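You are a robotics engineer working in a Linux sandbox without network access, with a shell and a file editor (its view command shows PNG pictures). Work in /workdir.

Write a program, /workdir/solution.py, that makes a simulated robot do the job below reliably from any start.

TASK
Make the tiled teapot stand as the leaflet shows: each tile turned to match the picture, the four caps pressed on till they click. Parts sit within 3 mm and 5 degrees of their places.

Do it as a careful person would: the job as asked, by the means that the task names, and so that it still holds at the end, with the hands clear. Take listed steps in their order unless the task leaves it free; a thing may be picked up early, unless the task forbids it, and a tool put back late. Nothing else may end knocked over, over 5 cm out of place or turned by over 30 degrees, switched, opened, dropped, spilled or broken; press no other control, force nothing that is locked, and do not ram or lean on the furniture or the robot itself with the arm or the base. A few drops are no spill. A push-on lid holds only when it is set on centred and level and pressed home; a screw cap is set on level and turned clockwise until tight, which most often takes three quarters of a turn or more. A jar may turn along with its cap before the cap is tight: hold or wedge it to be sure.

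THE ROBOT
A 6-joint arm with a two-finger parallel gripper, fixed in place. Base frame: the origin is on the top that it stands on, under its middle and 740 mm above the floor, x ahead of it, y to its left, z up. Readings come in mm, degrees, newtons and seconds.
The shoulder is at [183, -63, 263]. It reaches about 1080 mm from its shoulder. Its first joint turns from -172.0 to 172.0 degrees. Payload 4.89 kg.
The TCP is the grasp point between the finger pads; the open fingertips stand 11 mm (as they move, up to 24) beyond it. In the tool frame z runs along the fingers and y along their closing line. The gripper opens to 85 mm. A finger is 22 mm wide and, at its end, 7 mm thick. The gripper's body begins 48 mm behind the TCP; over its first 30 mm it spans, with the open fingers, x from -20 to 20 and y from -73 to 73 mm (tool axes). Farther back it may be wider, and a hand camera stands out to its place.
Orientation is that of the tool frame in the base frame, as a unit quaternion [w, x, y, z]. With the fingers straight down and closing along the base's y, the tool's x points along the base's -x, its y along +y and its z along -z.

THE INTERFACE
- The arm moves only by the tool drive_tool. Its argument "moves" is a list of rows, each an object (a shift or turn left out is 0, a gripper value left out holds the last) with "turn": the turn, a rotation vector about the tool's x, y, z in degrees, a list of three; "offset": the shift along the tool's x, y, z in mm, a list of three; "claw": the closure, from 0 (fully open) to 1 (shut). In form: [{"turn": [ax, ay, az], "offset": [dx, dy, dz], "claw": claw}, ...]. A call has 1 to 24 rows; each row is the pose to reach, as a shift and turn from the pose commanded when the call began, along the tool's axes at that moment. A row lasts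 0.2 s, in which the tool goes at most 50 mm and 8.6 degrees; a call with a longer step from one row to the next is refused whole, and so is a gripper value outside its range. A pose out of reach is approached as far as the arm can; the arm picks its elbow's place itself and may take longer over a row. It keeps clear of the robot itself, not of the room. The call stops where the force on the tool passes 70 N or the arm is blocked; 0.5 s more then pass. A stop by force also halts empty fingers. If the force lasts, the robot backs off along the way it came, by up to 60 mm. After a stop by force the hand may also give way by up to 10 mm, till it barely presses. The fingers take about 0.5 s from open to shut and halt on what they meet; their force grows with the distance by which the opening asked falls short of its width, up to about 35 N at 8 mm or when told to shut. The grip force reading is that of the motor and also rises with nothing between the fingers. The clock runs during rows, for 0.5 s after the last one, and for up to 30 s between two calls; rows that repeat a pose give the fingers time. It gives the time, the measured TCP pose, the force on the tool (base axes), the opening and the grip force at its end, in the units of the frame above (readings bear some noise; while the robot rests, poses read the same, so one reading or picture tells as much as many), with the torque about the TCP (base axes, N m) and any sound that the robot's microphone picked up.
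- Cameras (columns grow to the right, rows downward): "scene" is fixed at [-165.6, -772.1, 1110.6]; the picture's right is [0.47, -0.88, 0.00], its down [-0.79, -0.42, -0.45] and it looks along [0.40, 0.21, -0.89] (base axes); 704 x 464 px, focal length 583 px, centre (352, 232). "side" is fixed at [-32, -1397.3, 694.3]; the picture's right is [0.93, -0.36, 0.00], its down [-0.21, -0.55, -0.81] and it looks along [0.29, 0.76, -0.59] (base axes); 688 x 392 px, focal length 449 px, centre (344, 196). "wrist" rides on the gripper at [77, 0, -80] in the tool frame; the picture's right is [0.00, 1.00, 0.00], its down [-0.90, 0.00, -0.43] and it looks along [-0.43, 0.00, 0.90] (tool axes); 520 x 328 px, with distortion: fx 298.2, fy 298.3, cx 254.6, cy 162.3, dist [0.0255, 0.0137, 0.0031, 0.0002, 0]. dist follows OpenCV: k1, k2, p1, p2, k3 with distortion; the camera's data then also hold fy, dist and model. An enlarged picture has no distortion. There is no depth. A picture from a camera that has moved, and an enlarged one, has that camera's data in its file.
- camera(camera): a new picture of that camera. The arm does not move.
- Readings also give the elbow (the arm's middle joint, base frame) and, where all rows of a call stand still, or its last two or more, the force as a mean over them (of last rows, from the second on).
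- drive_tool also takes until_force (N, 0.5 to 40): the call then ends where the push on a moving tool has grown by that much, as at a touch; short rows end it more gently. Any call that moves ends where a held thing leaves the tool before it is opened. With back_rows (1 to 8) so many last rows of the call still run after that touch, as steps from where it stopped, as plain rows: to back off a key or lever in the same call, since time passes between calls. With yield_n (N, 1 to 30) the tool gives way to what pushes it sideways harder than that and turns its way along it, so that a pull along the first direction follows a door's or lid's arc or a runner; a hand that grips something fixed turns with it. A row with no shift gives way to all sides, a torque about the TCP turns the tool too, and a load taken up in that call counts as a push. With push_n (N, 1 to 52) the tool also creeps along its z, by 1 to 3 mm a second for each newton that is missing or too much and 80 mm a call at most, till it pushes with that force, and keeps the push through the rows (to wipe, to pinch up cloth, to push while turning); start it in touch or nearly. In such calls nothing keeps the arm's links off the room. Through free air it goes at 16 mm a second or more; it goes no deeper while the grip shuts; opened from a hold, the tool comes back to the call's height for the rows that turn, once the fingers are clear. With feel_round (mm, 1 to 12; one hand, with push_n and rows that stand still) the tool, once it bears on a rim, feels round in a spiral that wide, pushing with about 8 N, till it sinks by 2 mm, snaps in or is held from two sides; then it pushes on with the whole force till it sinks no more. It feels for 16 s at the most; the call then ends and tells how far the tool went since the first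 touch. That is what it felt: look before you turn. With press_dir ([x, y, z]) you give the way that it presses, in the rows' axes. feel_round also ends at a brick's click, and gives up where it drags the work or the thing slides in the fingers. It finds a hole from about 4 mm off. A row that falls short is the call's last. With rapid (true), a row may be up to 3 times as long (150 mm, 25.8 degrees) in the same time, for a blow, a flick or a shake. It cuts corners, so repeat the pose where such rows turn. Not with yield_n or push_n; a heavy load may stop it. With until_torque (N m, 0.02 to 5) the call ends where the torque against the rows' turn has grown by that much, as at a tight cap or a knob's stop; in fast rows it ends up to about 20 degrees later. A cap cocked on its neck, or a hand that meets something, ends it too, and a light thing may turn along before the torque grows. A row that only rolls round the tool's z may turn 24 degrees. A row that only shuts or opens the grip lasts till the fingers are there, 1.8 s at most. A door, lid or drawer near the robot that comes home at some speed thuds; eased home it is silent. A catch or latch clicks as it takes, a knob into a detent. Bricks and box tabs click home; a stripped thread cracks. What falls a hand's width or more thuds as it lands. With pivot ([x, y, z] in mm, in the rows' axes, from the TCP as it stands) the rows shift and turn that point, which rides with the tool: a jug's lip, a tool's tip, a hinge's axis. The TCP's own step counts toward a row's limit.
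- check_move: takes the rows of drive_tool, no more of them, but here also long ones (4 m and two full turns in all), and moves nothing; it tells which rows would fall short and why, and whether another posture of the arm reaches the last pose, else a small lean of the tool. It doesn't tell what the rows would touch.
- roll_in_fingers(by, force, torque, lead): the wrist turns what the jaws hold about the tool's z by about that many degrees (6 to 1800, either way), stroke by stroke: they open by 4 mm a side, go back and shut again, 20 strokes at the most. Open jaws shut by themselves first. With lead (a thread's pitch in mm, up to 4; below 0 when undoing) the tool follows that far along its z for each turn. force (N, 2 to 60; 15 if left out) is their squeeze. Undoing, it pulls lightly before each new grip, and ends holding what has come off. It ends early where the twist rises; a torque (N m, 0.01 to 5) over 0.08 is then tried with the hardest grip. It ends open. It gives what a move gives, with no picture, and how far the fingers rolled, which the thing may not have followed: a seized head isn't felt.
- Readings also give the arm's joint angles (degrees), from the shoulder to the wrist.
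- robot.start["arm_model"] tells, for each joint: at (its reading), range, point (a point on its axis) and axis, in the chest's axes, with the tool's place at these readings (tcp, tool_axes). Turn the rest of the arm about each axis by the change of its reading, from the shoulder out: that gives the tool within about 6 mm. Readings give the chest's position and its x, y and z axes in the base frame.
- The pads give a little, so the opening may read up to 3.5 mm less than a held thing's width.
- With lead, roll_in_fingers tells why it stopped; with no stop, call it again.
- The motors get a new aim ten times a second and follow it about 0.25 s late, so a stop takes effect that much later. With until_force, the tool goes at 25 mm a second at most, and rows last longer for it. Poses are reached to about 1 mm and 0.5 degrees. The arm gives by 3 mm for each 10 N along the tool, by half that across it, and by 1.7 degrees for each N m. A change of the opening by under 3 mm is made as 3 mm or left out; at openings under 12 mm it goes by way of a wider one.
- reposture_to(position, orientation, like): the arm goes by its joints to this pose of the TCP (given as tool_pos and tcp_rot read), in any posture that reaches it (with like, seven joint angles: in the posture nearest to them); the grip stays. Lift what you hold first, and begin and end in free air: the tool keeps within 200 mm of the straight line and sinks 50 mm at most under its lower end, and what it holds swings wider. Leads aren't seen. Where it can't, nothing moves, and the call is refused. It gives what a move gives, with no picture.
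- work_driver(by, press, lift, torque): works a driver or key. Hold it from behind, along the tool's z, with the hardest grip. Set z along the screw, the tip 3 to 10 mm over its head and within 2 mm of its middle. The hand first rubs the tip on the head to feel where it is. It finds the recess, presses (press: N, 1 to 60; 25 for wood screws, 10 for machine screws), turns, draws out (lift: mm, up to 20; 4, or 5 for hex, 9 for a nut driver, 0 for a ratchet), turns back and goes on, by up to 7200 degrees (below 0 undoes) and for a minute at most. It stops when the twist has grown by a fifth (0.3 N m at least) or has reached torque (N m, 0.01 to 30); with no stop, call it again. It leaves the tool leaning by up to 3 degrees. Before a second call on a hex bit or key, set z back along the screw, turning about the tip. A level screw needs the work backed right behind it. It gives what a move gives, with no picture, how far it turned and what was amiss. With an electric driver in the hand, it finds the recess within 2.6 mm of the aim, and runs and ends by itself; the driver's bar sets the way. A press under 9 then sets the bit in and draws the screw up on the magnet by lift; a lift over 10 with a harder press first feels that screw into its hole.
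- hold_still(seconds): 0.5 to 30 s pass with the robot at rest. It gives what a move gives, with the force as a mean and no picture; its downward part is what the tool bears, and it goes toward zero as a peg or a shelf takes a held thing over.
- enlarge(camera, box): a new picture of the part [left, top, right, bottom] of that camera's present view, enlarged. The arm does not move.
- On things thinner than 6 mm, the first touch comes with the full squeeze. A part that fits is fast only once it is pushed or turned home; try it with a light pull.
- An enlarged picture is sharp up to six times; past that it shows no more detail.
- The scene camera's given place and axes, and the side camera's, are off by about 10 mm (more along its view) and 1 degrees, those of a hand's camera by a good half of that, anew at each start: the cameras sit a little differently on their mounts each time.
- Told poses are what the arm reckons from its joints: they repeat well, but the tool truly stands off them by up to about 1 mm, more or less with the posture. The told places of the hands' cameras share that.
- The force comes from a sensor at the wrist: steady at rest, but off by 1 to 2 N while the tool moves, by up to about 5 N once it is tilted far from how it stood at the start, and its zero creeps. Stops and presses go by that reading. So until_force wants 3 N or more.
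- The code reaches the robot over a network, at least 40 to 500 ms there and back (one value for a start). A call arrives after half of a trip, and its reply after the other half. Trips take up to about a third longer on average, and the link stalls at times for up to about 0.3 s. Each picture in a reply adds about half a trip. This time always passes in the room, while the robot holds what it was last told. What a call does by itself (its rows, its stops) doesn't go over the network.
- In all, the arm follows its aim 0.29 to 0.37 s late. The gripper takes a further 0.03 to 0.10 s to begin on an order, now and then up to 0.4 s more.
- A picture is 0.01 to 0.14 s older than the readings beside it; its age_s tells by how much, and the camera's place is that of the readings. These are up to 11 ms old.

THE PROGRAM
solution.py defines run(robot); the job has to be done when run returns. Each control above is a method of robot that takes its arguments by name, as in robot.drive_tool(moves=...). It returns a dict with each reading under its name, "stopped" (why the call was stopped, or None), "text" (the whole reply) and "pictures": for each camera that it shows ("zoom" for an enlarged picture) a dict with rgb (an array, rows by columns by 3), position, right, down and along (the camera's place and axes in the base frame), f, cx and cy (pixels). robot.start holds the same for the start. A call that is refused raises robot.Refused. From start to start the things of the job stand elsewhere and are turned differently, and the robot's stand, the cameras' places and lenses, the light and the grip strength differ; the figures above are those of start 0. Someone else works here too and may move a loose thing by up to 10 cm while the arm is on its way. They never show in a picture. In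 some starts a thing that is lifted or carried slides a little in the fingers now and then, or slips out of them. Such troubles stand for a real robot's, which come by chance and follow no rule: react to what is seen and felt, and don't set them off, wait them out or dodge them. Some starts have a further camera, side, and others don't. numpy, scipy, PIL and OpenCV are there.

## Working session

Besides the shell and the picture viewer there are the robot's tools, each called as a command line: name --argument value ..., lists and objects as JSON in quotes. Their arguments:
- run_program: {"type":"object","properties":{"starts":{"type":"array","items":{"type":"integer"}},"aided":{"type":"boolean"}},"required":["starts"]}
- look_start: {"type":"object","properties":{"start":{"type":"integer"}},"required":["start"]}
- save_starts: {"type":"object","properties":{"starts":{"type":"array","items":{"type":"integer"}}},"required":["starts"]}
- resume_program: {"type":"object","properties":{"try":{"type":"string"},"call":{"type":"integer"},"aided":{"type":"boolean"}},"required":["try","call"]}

Start 0 reads:
time_s: 0.0
tool_pos: [-176.0, -755.5, 372.4]
tcp_rot: [0.0, 0.0, 1.0, 0.0]
ft_force: [0.0, 0.0, 0.0]
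wrist_torque: [0.0, 0.0, 0.0]
grip_width: 85.1
grasp_force: 0.0
joint angles: [-117.1, 43.1, 0.0, 40.9, 84.0, 90.0, -117.1]
elbow: [-66.0, -261.9, 572.9]
chest position: [-0.2, -0.0, 262.9]
chest axes: [[1.0, -0.0002, 0.0], [0.0002, 1.0, 0.0], [0.0, 0.0, 1.0]]
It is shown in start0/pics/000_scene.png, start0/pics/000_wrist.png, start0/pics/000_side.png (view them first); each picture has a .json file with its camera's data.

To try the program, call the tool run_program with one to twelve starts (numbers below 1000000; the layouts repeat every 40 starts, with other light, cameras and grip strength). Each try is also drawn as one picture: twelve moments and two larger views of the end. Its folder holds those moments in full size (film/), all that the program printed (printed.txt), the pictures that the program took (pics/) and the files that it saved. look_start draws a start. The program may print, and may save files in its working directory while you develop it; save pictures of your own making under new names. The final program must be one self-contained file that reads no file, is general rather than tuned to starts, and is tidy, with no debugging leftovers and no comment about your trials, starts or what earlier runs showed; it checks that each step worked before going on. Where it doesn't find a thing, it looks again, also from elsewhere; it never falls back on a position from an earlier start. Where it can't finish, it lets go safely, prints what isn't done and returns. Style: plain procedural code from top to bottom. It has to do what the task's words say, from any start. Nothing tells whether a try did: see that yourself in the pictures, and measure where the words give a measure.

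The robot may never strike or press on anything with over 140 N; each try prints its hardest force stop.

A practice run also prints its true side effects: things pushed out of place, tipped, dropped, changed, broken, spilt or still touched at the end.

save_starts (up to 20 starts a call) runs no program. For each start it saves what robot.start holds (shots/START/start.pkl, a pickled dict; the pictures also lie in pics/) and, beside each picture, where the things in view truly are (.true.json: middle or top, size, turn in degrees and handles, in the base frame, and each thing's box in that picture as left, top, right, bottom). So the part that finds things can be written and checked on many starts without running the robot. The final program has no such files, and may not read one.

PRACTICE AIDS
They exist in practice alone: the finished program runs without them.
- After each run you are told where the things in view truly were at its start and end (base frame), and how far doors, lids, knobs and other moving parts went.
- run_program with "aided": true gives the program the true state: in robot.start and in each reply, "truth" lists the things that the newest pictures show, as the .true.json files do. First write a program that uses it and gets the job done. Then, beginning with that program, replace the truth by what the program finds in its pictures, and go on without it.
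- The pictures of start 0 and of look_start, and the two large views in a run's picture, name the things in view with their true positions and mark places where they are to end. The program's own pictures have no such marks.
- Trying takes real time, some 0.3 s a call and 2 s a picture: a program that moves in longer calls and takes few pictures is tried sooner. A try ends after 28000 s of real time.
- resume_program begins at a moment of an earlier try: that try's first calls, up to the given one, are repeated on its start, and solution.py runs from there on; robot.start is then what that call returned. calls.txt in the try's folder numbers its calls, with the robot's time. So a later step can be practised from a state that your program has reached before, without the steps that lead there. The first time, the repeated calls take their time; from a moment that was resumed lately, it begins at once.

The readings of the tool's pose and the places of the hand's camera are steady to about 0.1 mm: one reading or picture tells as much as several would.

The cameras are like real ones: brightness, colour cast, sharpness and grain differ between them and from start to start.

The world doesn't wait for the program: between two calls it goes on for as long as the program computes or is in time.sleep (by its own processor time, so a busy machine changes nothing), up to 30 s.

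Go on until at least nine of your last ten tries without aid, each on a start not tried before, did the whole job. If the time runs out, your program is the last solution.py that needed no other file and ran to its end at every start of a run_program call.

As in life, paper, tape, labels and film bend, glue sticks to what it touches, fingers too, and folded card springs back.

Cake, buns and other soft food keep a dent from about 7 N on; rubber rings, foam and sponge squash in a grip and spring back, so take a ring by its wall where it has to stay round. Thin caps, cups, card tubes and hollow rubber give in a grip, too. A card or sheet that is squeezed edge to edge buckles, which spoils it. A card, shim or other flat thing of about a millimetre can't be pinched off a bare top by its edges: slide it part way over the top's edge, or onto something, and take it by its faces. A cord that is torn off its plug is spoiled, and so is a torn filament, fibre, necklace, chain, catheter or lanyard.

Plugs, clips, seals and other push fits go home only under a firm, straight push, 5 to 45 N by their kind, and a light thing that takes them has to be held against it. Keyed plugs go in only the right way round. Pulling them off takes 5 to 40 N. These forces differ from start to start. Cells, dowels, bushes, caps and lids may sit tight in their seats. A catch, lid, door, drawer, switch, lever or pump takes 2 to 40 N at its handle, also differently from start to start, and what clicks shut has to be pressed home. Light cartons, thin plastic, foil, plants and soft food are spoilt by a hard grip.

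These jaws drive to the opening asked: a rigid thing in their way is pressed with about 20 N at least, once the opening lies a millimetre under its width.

```bash
cd /workdir; ls -laR . | head -50; cat start0/pics/*.json; nproc; free -g; python3 -V
```

```text
.:
total 16
drwxr-xr-x  4 agent agent 4096 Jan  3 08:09 .
drwxr-xr-x 22 root  root  4096 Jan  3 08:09 ..
drwxr-xr-x  2 agent agent 4096 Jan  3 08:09 pics
drwxr-xr-x  3 agent agent 4096 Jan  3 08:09 start0

./pics:
total 8
drwxr-xr-x 2 agent agent 4096 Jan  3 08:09 .
drwxr-xr-x 4 agent agent 4096 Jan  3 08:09 ..

./start0:
total 12
drwxr-xr-x 3 agent agent 4096 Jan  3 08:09 .
drwxr-xr-x 4 agent agent 4096 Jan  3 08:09 ..
drwxr-xr-x 2 agent agent 4096 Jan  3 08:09 pics

./start0/pics:
total 1168
drwxr-xr-x 2 agent agent   4096 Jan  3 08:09 .
drwxr-xr-x 3 agent agent   4096 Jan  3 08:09 ..
-rw-r--r-- 1 agent agent    197 Jan  1  1970 000_scene.json
-rw-r--r-- 1 agent agent 542042 Jan  1  1970 000_scene.png
-rw-r--r-- 1 agent agent    195 Jan  1  1970 000_side.json
-rw-r--r-- 1 agent agent 444001 Jan  1  1970 000_side.png
-rw-r--r-- 1 agent agent    272 Jan  1  1970 000_wrist.json
-rw-r--r-- 1 agent agent 182711 Jan  1  1970 000_wrist.png
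{"position": [-165.6, -772.1, 1110.6], "right": [0.4712, -0.882, 0.0], "down": [-0.7876, -0.4207, -0.4503], "along": [0.3972, 0.2122, -0.8929], "f": 583.0, "cx": 352.0, "cy": 232.0, "age_s": 0.021}{"position": [-32.0, -1397.3, 694.3], "right": [0.9315, -0.3638, 0.0], "down": [-0.213, -0.5453, -0.8108], "along": [0.295, 0.7552, -0.5854], "f": 449.4, "cx": 344.0, "cy": 196.0, "age_s": 0.024}{"position": [-251.9, -755.7, 450.3], "right": [0.0006, 1.0, -0.0015], "down": [0.9029, 0.0001, 0.4299], "along": [0.4299, -0.0016, -0.9029], "f": 298.2, "cx": 254.6, "cy": 162.3, "fy": 298.3, "dist": [0.0255, 0.0137, 0.0031, 0.0002, 0], "model": "radial", "age_s": 0.026}2
               total        used        free      shared  buff/cache   available
Mem:               3           0           3           0           0           3
Swap:              0           0           0
Python 3.13.15
```

View /workdir/start0/pics/000_scene.png

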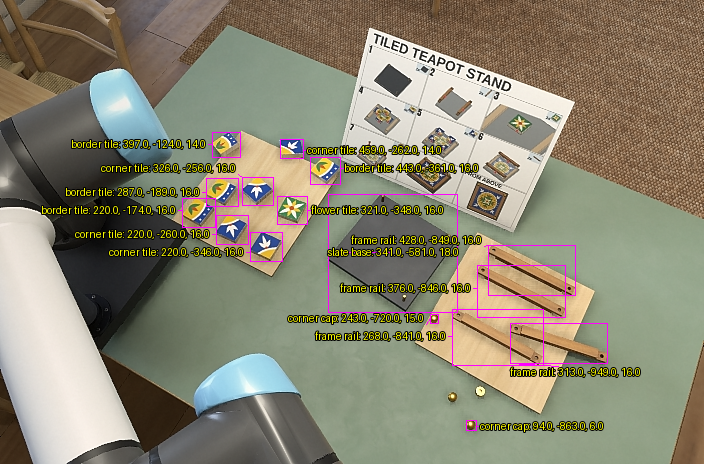

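View /workdir/start0/pics/000_wrist.png

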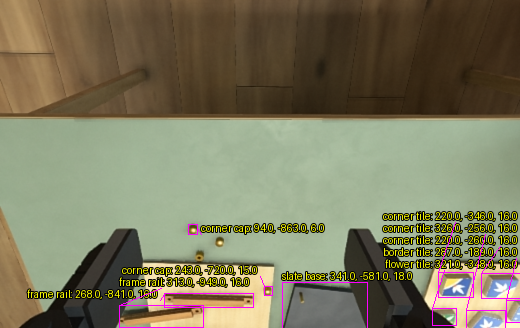

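View /workdir/start0/pics/000_side.png

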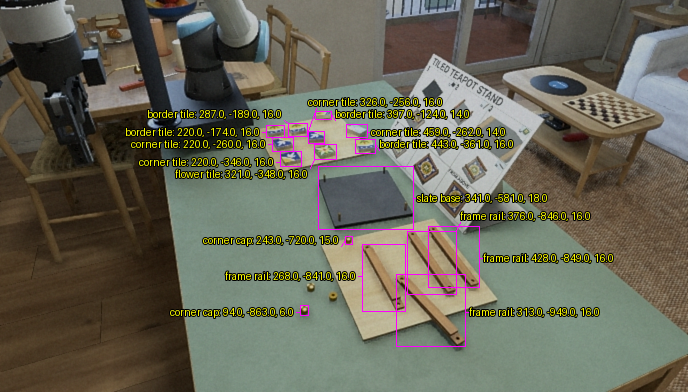

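save_starts --starts '[0,1,2,3,4,5,6,7,8,9,10,11,12,13,14,15,16,17,18,19]'

```text
shots/0: start.pkl, pics/000_scene.true.json, pics/000_wrist.true.json, pics/000_side.true.json
shots/1: start.pkl, pics/000_scene.true.json, pics/000_wrist.true.json, pics/000_side.true.json
shots/2: start.pkl, pics/000_scene.true.json, pics/000_wrist.true.json, pics/000_side.true.json
shots/3: start.pkl, pics/000_scene.true.json, pics/000_wrist.true.json, pics/000_side.true.json
shots/4: start.pkl, pics/000_scene.true.json, pics/000_wrist.true.json, pics/000_side.true.json
shots/5: start.pkl, pics/000_scene.true.json, pics/000_wrist.true.json, pics/000_side.true.json
shots/6: start.pkl, pics/000_scene.true.json, pics/000_wrist.true.json, pics/000_side.true.json
shots/7: start.pkl, pics/000_scene.true.json, pics/000_wrist.true.json, pics/000_side.true.json
shots/8: start.pkl, pics/000_scene.true.json, pics/000_wrist.true.json, pics/000_side.true.json
shots/9: start.pkl, pics/000_scene.true.json, pics/000_wrist.true.json, pics/000_side.true.json
shots/10: start.pkl, pics/000_scene.true.json, pics/000_wrist.true.json, pics/000_side.true.json
shots/11: start.pkl, pics/000_scene.true.json, pics/000_wrist.true.json, pics/000_side.true.json
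shots/12: start.pkl, pics/000_scene.true.json, pics/000_wrist.true.json, pics/000_side.true.json
shots/13: start.pkl, pics/000_scene.true.json, pics/000_wrist.true.json, pics/000_side.true.json
shots/14: start.pkl, pics/000_scene.true.json, pics/000_wrist.true.json, pics/000_side.true.json
shots/15: start.pkl, pics/000_scene.true.json, pics/000_wrist.true.json, pics/000_side.true.json
shots/16: start.pkl, pics/000_scene.true.json, pics/000_wrist.true.json, pics/000_side.true.json
shots/17: start.pkl, pics/000_scene.true.json, pics/000_wrist.true.json, pics/000_side.true.json
shots/18: start.pkl, pics/000_scene.true.json, pics/000_wrist.true.json, pics/000_side.true.json
shots/19: start.pkl, pics/000_scene.true.json, pics/000_wrist.true.json, pics/000_side.true.json
```

```bash
cd /workdir; ls -R shots/0; cat shots/0/pics/*scene*.true.json; python3 -c "
import pickle
d=pickle.load(open('shots/0/start.pkl','rb'))
for k,v in d.items():
    if k!='pictures': print(k,':',v)
for k,v in d['pictures'].items(): print(k,{a:b for a,b in v.items() if a!='rgb'})
"; pip list 2>/dev/null
```

```text
shots/0:
pics
start.pkl

shots/0/pics:
000_scene.json
000_scene.png
000_scene.true.json
000_side.json
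000_side.png
000_side.true.json
000_wrist.json
000_wrist.png
000_wrist.true.json
{"time_s": 0.0, "things": [{"name": "slate base", "centre": [341.0, -581.0, 18.0], "size": [194.0, 194.0, 36.0], "yaw": -98.0, "tilt": 0, "foot_top_z": [0.0, 37.0], "box": [328, 194, 457, 312]}, {"name": "flower tile", "centre": [321.0, -348.0, 16.0], "size": [48.0, 48.0, 13.0], "yaw": -174.0, "tilt": 0, "foot_top_z": [9.0, 22.0], "box": [277, 196, 307, 224]}, {"name": "border tile", "centre": [220.0, -174.0, 16.0], "size": [48.0, 48.0, 13.0], "yaw": -2.0, "tilt": 0, "foot_top_z": [9.0, 22.0], "box": [182, 198, 215, 227]}, {"name": "corner tile", "centre": [459.0, -262.0, 14.0], "size": [48.0, 48.0, 13.0], "yaw": 127.0, "tilt": 13, "foot_top_z": [0.0, 28.0], "box": [280, 139, 303, 158]}, {"name": "border tile", "centre": [287.0, -189.0, 16.0], "size": [48.0, 48.0, 13.0], "yaw": -1.0, "tilt": 0, "foot_top_z": [9.0, 22.0], "box": [206, 178, 238, 206]}, {"name": "corner tile", "centre": [220.0, -260.0, 16.0], "size": [48.0, 48.0, 13.0], "yaw": 2.0, "tilt": 0, "foot_top_z": [9.0, 22.0], "box": [216, 215, 248, 244]}, {"name": "border tile", "centre": [443.0, -361.0, 16.0], "size": [48.0, 48.0, 13.0], "yaw": -10.0, "tilt": 0, "foot_top_z": [9.0, 22.0], "box": [310, 157, 340, 184]}, {"name": "corner tile", "centre": [326.0, -256.0, 16.0], "size": [48.0, 48.0, 13.0], "yaw": -15.0, "tilt": 0, "foot_top_z": [9.0, 22.0], "box": [242, 177, 273, 205]}, {"name": "border tile", "centre": [397.0, -124.0, 14.0], "size": [48.0, 48.0, 13.0], "yaw": 64.0, "tilt": 15, "foot_top_z": [0.0, 29.0], "box": [212, 132, 240, 157]}, {"name": "corner tile", "centre": [220.0, -346.0, 16.0], "size": [48.0, 48.0, 13.0], "yaw": -178.0, "tilt": 0, "foot_top_z": [9.0, 22.0], "box": [250, 232, 282, 261]}, {"name": "frame rail",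 "centre": [268.0, -841.0, 16.0], "size": [182.0, 18.0, 14.0], "yaw": -93.0, "tilt": 0, "foot_top_z": [9.0, 23.0], "box": [452, 309, 543, 365]}, {"name": "frame rail", "centre": [313.0, -949.0, 16.0], "size": [182.0, 18.0, 14.0], "yaw": -81.0, "tilt": 0, "foot_top_z": [9.0, 23.0], "box": [510, 323, 607, 363]}, {"name": "frame rail", "centre": [376.0, -846.0, 16.0], "size": [182.0, 18.0, 14.0], "yaw": -93.0, "tilt": 180, "foot_top_z": [9.0, 23.0], "box": [477, 265, 565, 317]}, {"name": "frame rail", "centre": [428.0, -849.0, 16.0], "size": [182.0, 18.0, 14.0], "yaw": -93.0, "tilt": 180, "foot_top_z": [9.0, 23.0], "box": [488, 245, 575, 295]}, {"name": "corner cap", "centre": [243.0, -720.0, 15.0], "size": [16.0, 16.0, 12.0], "yaw": -6.0, "tilt": 0, "foot_top_z": [9.0, 22.0], "box": [430, 314, 438, 323]}, {"name": "corner cap", "centre": [94.0, -863.0, 6.0], "size": [16.0, 16.0, 12.0], "yaw": -66.0, "tilt": 0, "foot_top_z": [0.0, 13.0], "box": [466, 420, 476, 430]}]}stopped : None
text : time_s: 0.0
tool_pos: [-176.0, -755.5, 372.4]
tcp_rot: [0.0, 0.0, 1.0, 0.0]
ft_force: [0.0, 0.0, 0.0]
wrist_torque: [0.0, 0.0, 0.0]
grip_width: 85.1
grasp_force: 0.0
joint angles: [-117.1, 43.1, 0.0, 40.9, 84.0, 90.0, -117.1]
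elbow: [-66.0, -261.9, 572.9]
chest position: [-0.2, -0.0, 262.9]
chest axes: [[1.0, -0.0002, 0.0], [0.0002, 1.0, 0.0], [0.0, 0.0, 1.0]]
time_s : 0.0
tool_pos : [-176.0, -755.5, 372.4]
tcp_rot : [0.0, 0.0, 1.0, 0.0]
ft_force : [0.0, 0.0, 0.0]
wrist_torque : [0.0, 0.0, 0.0]
grip_width : 85.1
grasp_force : 0.0
joint angles : [-117.1, 43.1, 0.0, 40.9, 84.0, 90.0, -117.1]
elbow : [-66.0, -261.9, 572.9]
chest position : [-0.2, -0.0, 262.9]
chest axes : [[1.0, -0.0002, 0.0], [0.0002, 1.0, 0.0], [0.0, 0.0, 1.0]]
arm_model : {'at': [-117.09, 43.08, 0.0, 40.91, 83.98, 89.96, -117.07], 'range': [[-170.0, 170.0], [-95.0, 112.0], [0.0, 0.0], [2.0, 164.0], [-66.0, 273.0], [-170.0, 170.0], [-175.0, 175.0]], 'point': [[60.0, 0.0, 0.0], [182.9, -62.8, 0.0], [182.9, -62.8, 0.0], [-65.9, -261.6, 310.4], [-243.5, -608.7, 351.5], [-130.4, -666.6, 351.5], [-175.8, -755.6, 251.5]], 'axis': [[0.0, 0.0, 1.0], [0.8903, -0.4553, 0.0], [0.0, 0.0, 0.0], [0.8903, -0.4553, 0.0], [-0.8903, 0.4553, 0.0], [0.4553, 0.8903, 0.0002], [0.0008, -0.0002, -1.0]], 'slides': [False, False, False, False, False, False, False], 'tcp': [-175.7, -755.6, 109.4], 'tool_axes': [[-1.0, 0.0003, -0.0008], [0.0003, 1.0, -0.0002], [0.0008, -0.0002, -1.0]]}
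scene {'position': array([-165.6, -772.1, 1110.6]), 'right': array([ 0.4712, -0.882 ,  0.    ]), 'down': array([-0.7876, -0.4207, -0.4503]), 'along': array([ 0.3972,  0.2122, -0.8929]), 'f': 583.0, 'cx': 352.0, 'cy': 232.0, 'age_s': 0.021}
wrist {'position': array([-251.9, -755.7,  450.3]), 'right': array([ 6.0e-04,  1.0e+00, -1.5e-03]), 'down': array([9.029e-01, 1.000e-04, 4.299e-01]), 'along': array([ 0.4299, -0.0016, -0.9029]), 'f': 298.2, 'cx': 254.6, 'cy': 162.3, 'fy': 298.3, 'dist': array([0.0255, 0.0137, 0.0031, 0.0002, 0.    ]), 'model': 'radial', 'age_s': 0.026}
side {'position': array([  -32. , -1397.3,   694.3]), 'right': array([ 0.9315, -0.3638,  0.    ]), 'down': array([-0.213 , -0.5453, -0.8108]), 'along': array([ 0.295 ,  0.7552, -0.5854]), 'f': 449.4, 'cx': 344.0, 'cy': 196.0, 'age_s': 0.024}
```

```bash
cd /workdir; mkdir -p tmp; cat > mont.py <<'E'
import sys,cv2,numpy as np
def mont(files,out,cols=2,scale=1.0,labels=None):
    ims=[cv2.imread(f) if isinstance(f,str) else f for f in files]
    ims=[cv2.resize(i,None,fx=scale,fy=scale,interpolation=cv2.INTER_AREA if scale<1 else cv2.INTER_CUBIC) for i in ims]
    h=max(i.shape[0] for i in ims);w=max(i.shape[1] for i in ims)
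    rows=(len(ims)+cols-1)//cols
    M=np.zeros((rows*h,cols*w,3),np.uint8)
    for k,i in enumerate(ims):
        if i.ndim==2: i=cv2.cvtColor(i,cv2.COLOR_GRAY2BGR)
        M[k//cols*h:k//cols*h+i.shape[0],k%cols*w:k%cols*w+i.shape[1]]=i
        if labels: cv2.putText(M,str(labels[k]),(k%cols*w+3,k//cols*h+14),0,0.5,(0,0,255),1)
    cv2.imwrite(out,M)
if __name__=='__main__':
    mont(sys.argv[4:],sys.argv[1],int(sys.argv[2]),float(sys.argv[3]),[f[-24:] for f in sys.argv[4:]])
E
python3 mont.py tmp/a.png 3 1 shots/{1,2,3,4,5,6,7,8,9}/pics/000_scene.png
cat > solution.py <<'E'
def run(robot):
    r = robot.enlarge(camera="scene", box=[330, 20, 590, 240])
    print(r["text"], {k:v for k,v in r["pictures"]["zoom"].items() if k!="rgb"}, r["pictures"]["zoom"]["rgb"].shape)
    for b in ([350,40,470,120],[460,70,580,150],[340,95,460,175],[430,140,550,230],[390,130,510,210],[400,300,560,440],[320,190,470,320],[440,230,620,380],[170,120,350,280]):
        robot.enlarge(camera="scene", box=b)
    robot.enlarge(camera="side", box=[290,210,510,360])
    robot.enlarge(camera="side", box=[310,160,425,235])
E
```

```text
(no output)
```

View /workdir/tmp/a.png

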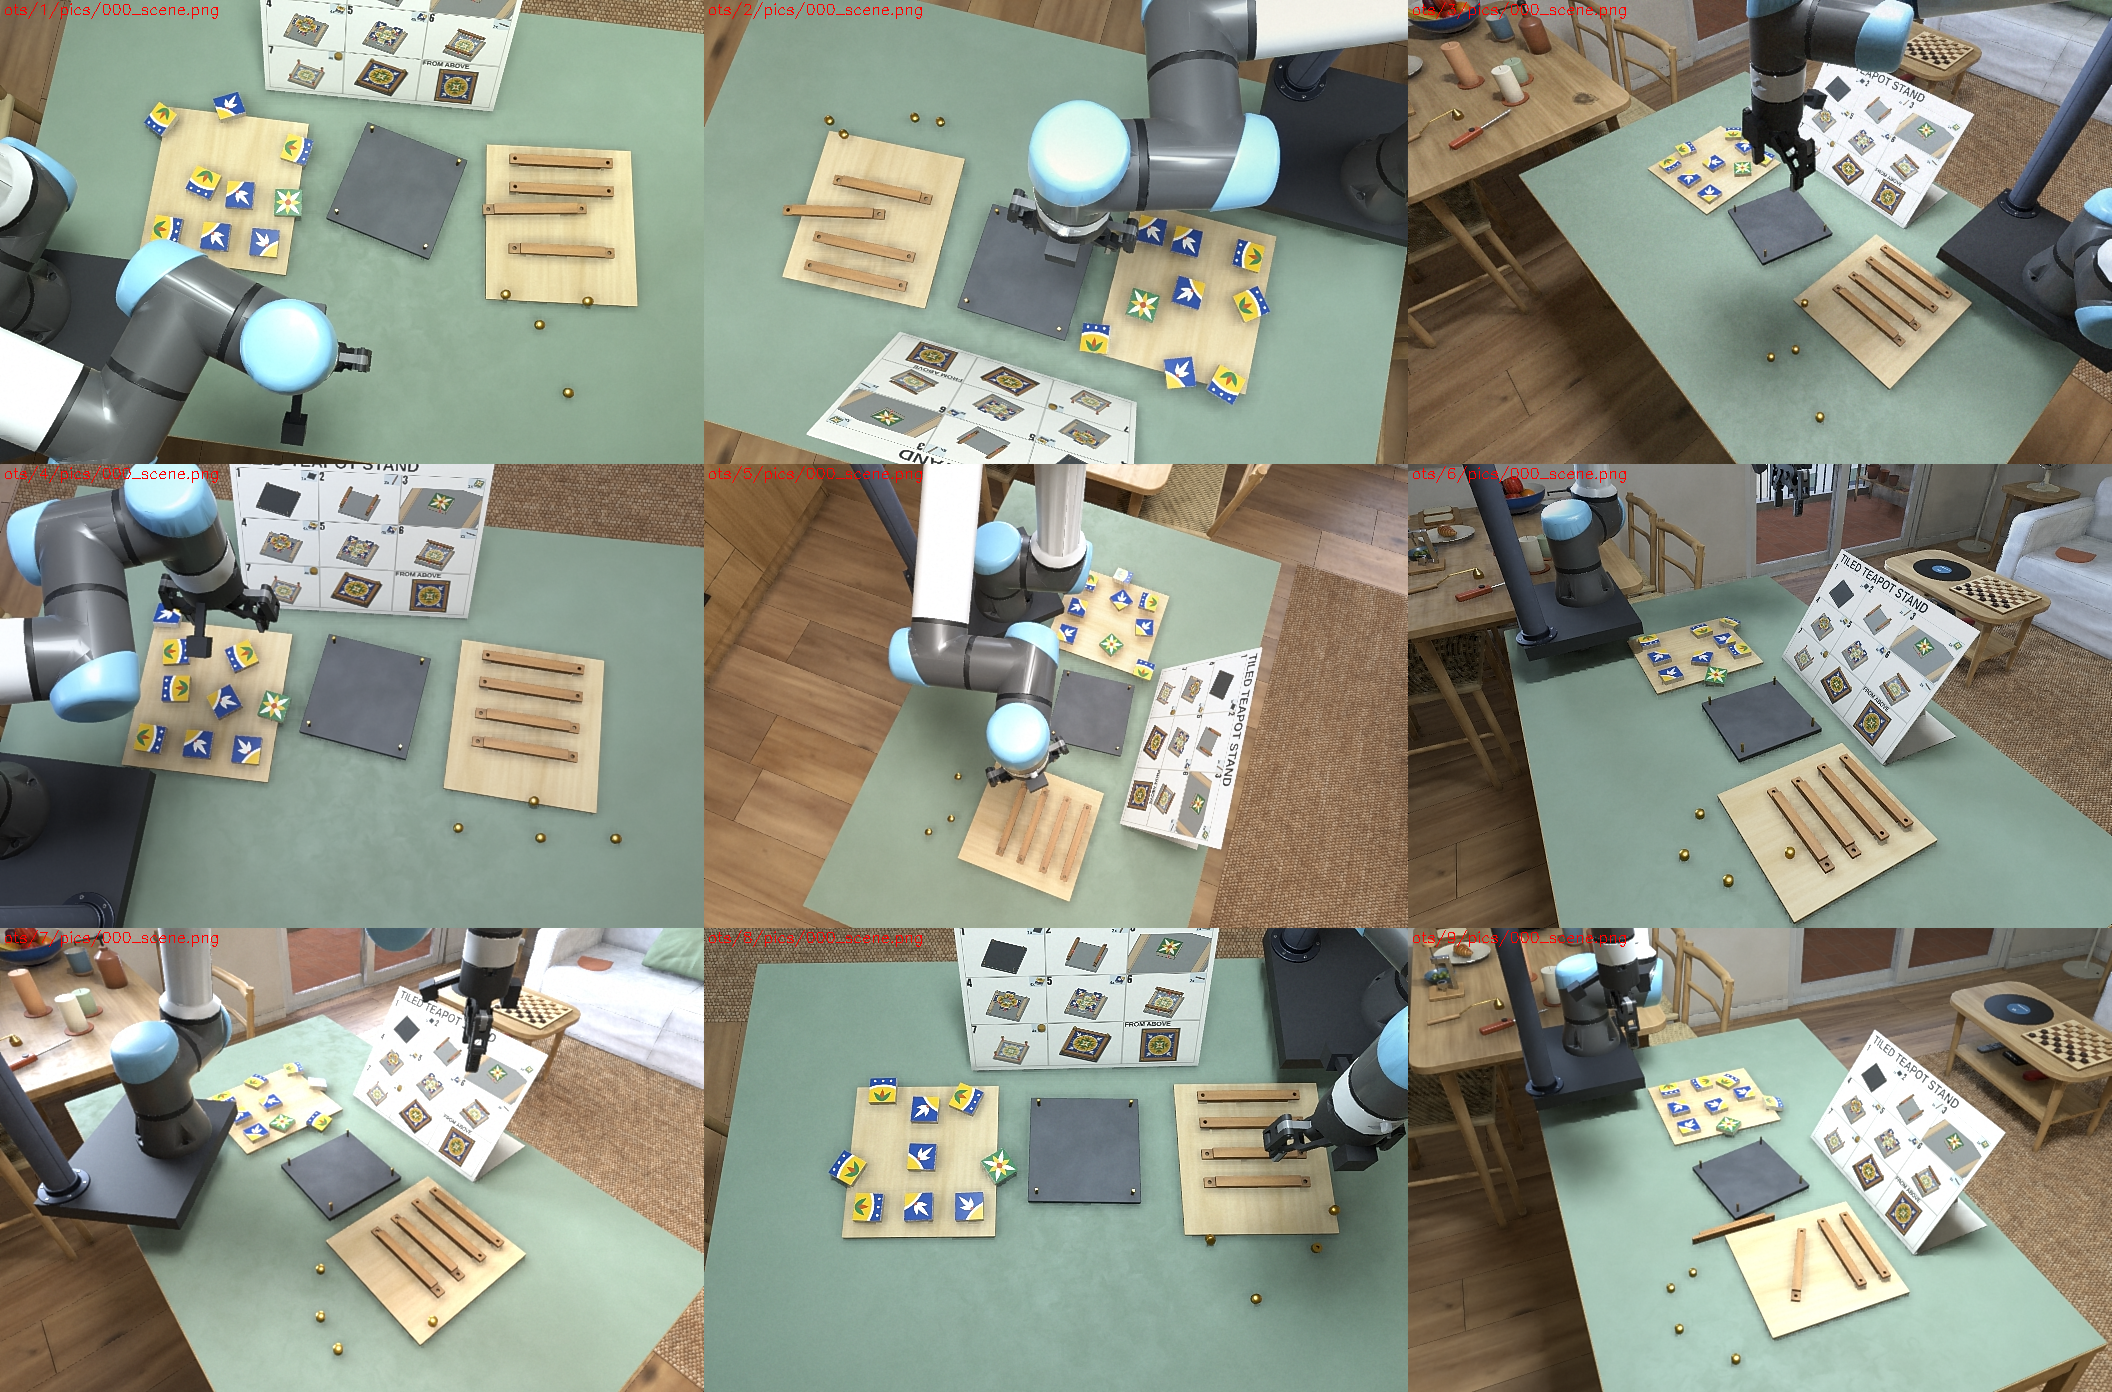

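run_program --starts '[0]' --aided true

```text
start 0: the program ran to its end; ended at 8 s after 12 calls; force stops 0; side effects: none; picture: runs/002_start0/film.png
truly, at the start (base frame, mm): slate base middle [341.0, -581.0, 18.0], turned -98.0 degrees; flower tile middle [321.0, -348.0, 16.0], turned -174.0 degrees; border tile middle [220.0, -174.0, 16.0], turned -2.0 degrees; corner tile middle [459.0, -262.0, 14.0], turned 127.0 degrees; border tile middle [287.0, -189.0, 16.0], turned -1.0 degrees; corner tile middle [220.0, -260.0, 16.0], turned 2.0 degrees; border tile middle [443.0, -361.0, 16.0], turned -10.0 degrees; corner tile middle [326.0, -256.0, 16.0], turned -15.0 degrees; border tile middle [397.0, -124.0, 14.0], turned 64.0 degrees; corner tile middle [220.0, -346.0, 16.0], turned -178.0 degrees; frame rail middle [268.0, -841.0, 16.0], turned -93.0 degrees; frame rail middle [313.0, -949.0, 16.0], turned -81.0 degrees; frame rail middle [376.0, -846.0, 16.0], turned -93.0 degrees; frame rail middle [428.0, -849.0, 16.0], turned -93.0 degrees; corner cap middle [243.0, -720.0, 15.0], turned -6.0 degrees; corner cap middle [94.0, -863.0, 6.0], turned -66.0 degrees
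truly, at the end (base frame, mm): slate base middle [341.0, -581.0, 18.0], turned -98.0 degrees; flower tile middle [321.0, -348.0, 16.0], turned -174.0 degrees; border tile middle [220.0, -174.0, 16.0], turned -2.0 degrees; corner tile middle [459.0, -262.0, 14.0], turned 127.0 degrees; border tile middle [287.0, -189.0, 16.0], turned -1.0 degrees; corner tile middle [220.0, -260.0, 16.0], turned 2.0 degrees; border tile middle [443.0, -361.0, 16.0], turned -10.0 degrees; corner tile middle [326.0, -256.0, 16.0], turned -15.0 degrees; border tile middle [397.0, -124.0, 14.0], turned 64.0 degrees; corner tile middle [220.0, -346.0, 16.0], turned -178.0 degrees; frame rail middle [268.0, -841.0, 16.0], turned -93.0 degrees; frame rail middle [313.0, -949.0, 16.0], turned -81.0 degrees; frame rail middle [376.0, -846.0, 16.0], turned -93.0 degrees; frame rail middle [428.0, -849.0, 16.0], turned -93.0 degrees; corner cap middle [243.0, -720.0, 15.0], turned -6.0 degrees; corner cap middle [94.0, -863.0, 6.0], turned -66.0 degrees
2.11 times; it has an f, cx and cy of its own {'position': array([-165.6, -772.1, 1110.6]), 'right': array([ 0.4712, -0.882 ,  0.    ]), 'down': array([-0.7876, -0.4207, -0.4503]), 'along': array([ 0.3972,  0.2122, -0.8929]), 'f': 1229.7, 'cx': 124.2, 'cy': 447.1, 'age_s': 0.029} (464, 704, 3)
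```

```bash
cd /workdir; ls -R runs/002_start0; head -c 1500 runs/002_start0/printed.txt; cat runs/002_start0/calls.txt; python3 mont.py tmp/a.png 3 1 runs/002_start0/pics/00[1-6]*zoom.png;  python3 mont.py tmp/b.png 3 1 runs/002_start0/pics/0{07,08,09,10,11,12}*zoom.png
```

```text
runs/002_start0:
calls.txt
film
film.png
pics
printed.txt
solution.py

runs/002_start0/film:
00_0s.png
01_0s.png
02_0s.png
03_5s.png
04_5s.png
05_5s.png
06_5s.png
07_5s.png
08_5s.png
09_8s.png
10_8s.png
11_8s.png

runs/002_start0/pics:
000_scene.json
000_scene.png
000_side.json
000_side.png
000_wrist.json
000_wrist.png
001_zoom.json
001_zoom.png
002_zoom.json
002_zoom.png
003_zoom.json
003_zoom.png
004_zoom.json
004_zoom.png
005_zoom.json
005_zoom.png
006_zoom.json
006_zoom.png
007_zoom.json
007_zoom.png
008_zoom.json
008_zoom.png
009_zoom.json
009_zoom.png
011_zoom.json
011_zoom.png
012_zoom.json
012_zoom.png
013_zoom.json
013_zoom.png
2.11 times; it has an f, cx and cy of its own {'position': array([-165.6, -772.1, 1110.6]), 'right': array([ 0.4712, -0.882 ,  0.    ]), 'down': array([-0.7876, -0.4207, -0.4503]), 'along': array([ 0.3972,  0.2122, -0.8929]), 'f': 1229.7, 'cx': 124.2, 'cy': 447.1, 'age_s': 0.029} (464, 704, 3)
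1 0.2 s enlarge
2 0.9 s enlarge
3 1.6 s enlarge
4 2.2 s enlarge
5 2.9 s enlarge
6 3.5 s enlarge
7 4.2 s enlarge
8 4.8 s enlarge
9 5.5 s enlarge
10 6.1 s enlarge
11 6.8 s enlarge
12 7.4 s enlarge[ WARN:0@0.034] global loadsave.cpp:275 findDecoder imread_('runs/002_start0/pics/010*zoom.png'): can't open/read file: check file path/integrity
Traceback (most recent call last):
  File "/workdir/mont.py", line 14, in <module>
    mont(sys.argv[4:],sys.argv[1],int(sys.argv[2]),float(sys.argv[3]),[f[-24:] for f in sys.argv[4:]])
    ~~~~^^^^^^^^^^^^^^^^^^^^^^^^^^^^^^^^^^^^^^^^^^^^^^^^^^^^^^^^^^^^^^^^^^^^^^^^^^^^^^^^^^^^^^^^^^^^^^
  File "/workdir/mont.py", line 4, in mont
    ims=[cv2.resize(i,None,fx=scale,fy=scale,interpolation=cv2.INTER_AREA if scale<1 else cv2.INTER_CUBIC) for i in ims]
         ~~~~~~~~~~^^^^^^^^^^^^^^^^^^^^^^^^^^^^^^^^^^^^^^^^^^^^^^^^^^^^^^^^^^^^^^^^^^^^^^^^^^^^^^^^^^^^^^^
cv2.error: OpenCV(4.12.0) /io/opencv/modules/imgproc/src/resize.cpp:4208: error: (-215:Assertion failed) !ssize.empty() in function 'resize'
```

View /workdir/tmp/a.png

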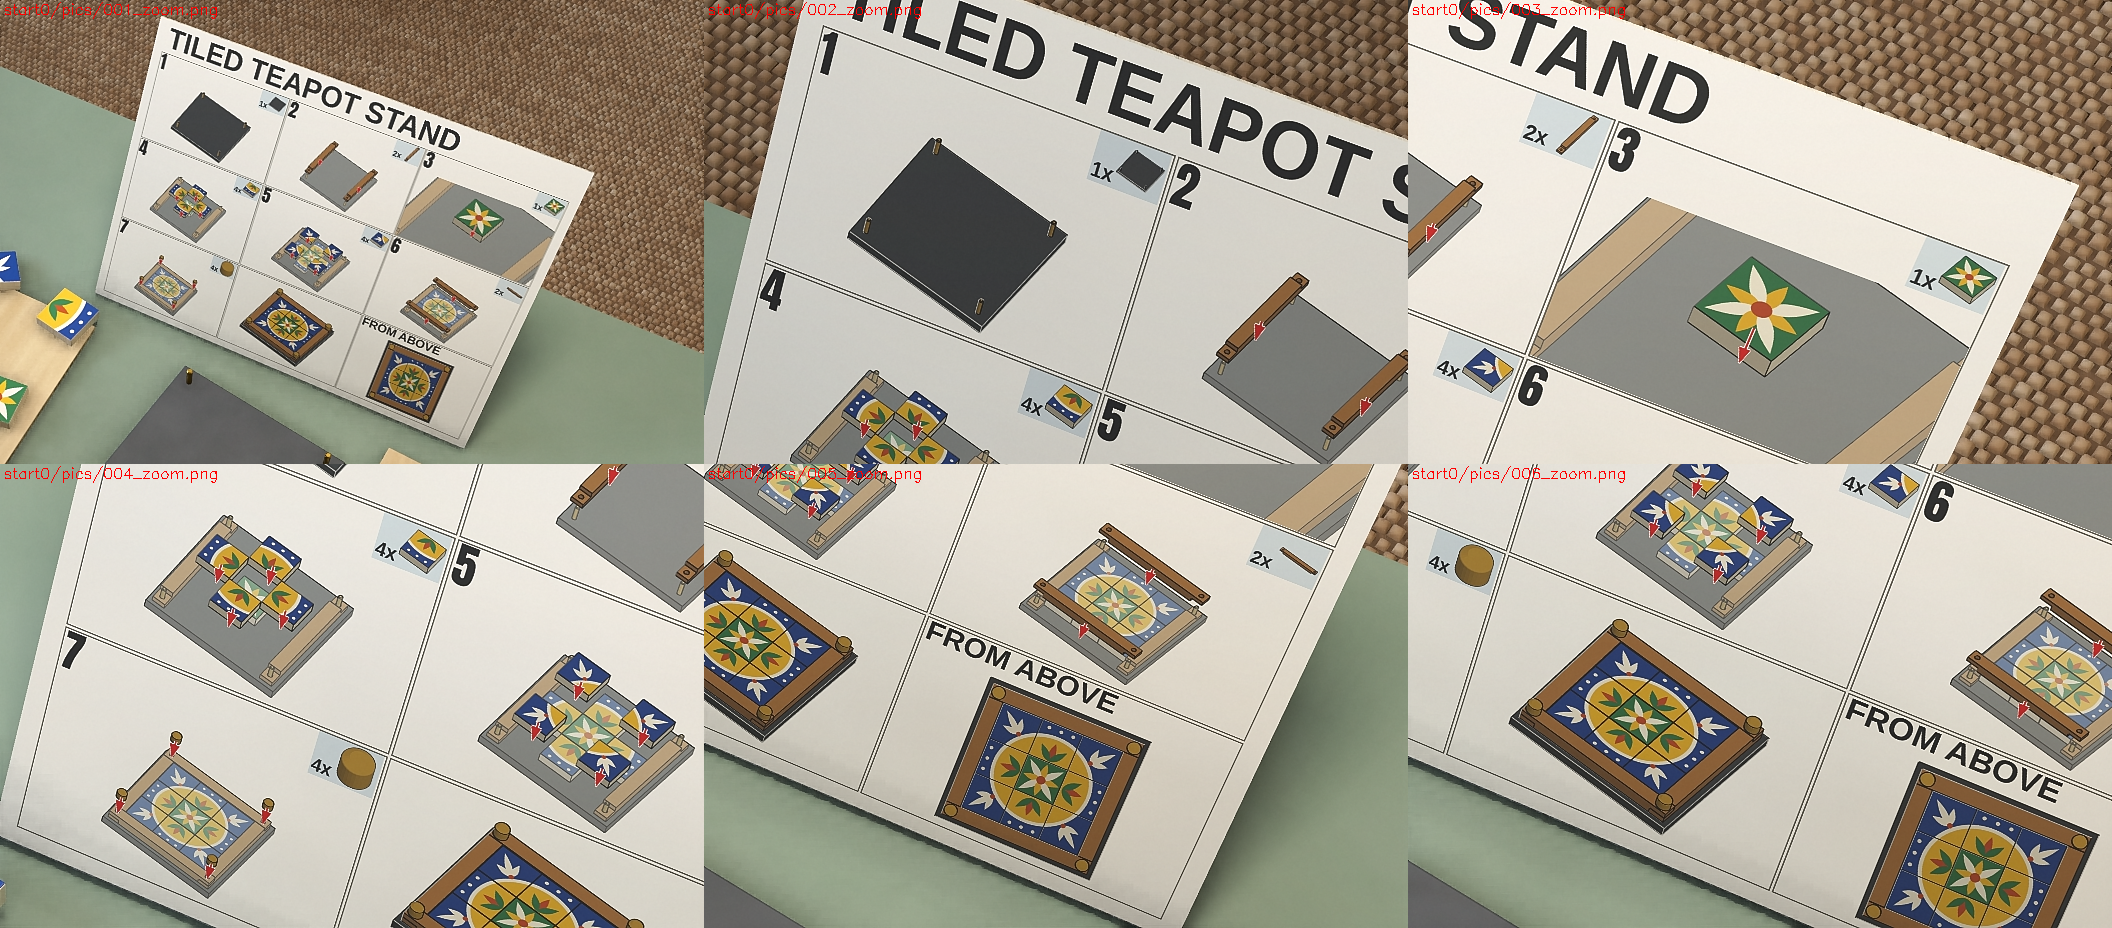

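View /workdir/tmp/b.png

```text
The path /workdir/tmp/b.png does not exist. Please provide a valid path.
```

```bash
cd /workdir; python3 mont.py tmp/b.png 3 1 runs/002_start0/pics/0{07,08,09,11,12,13}*zoom.png
```

```text
(no output)
```

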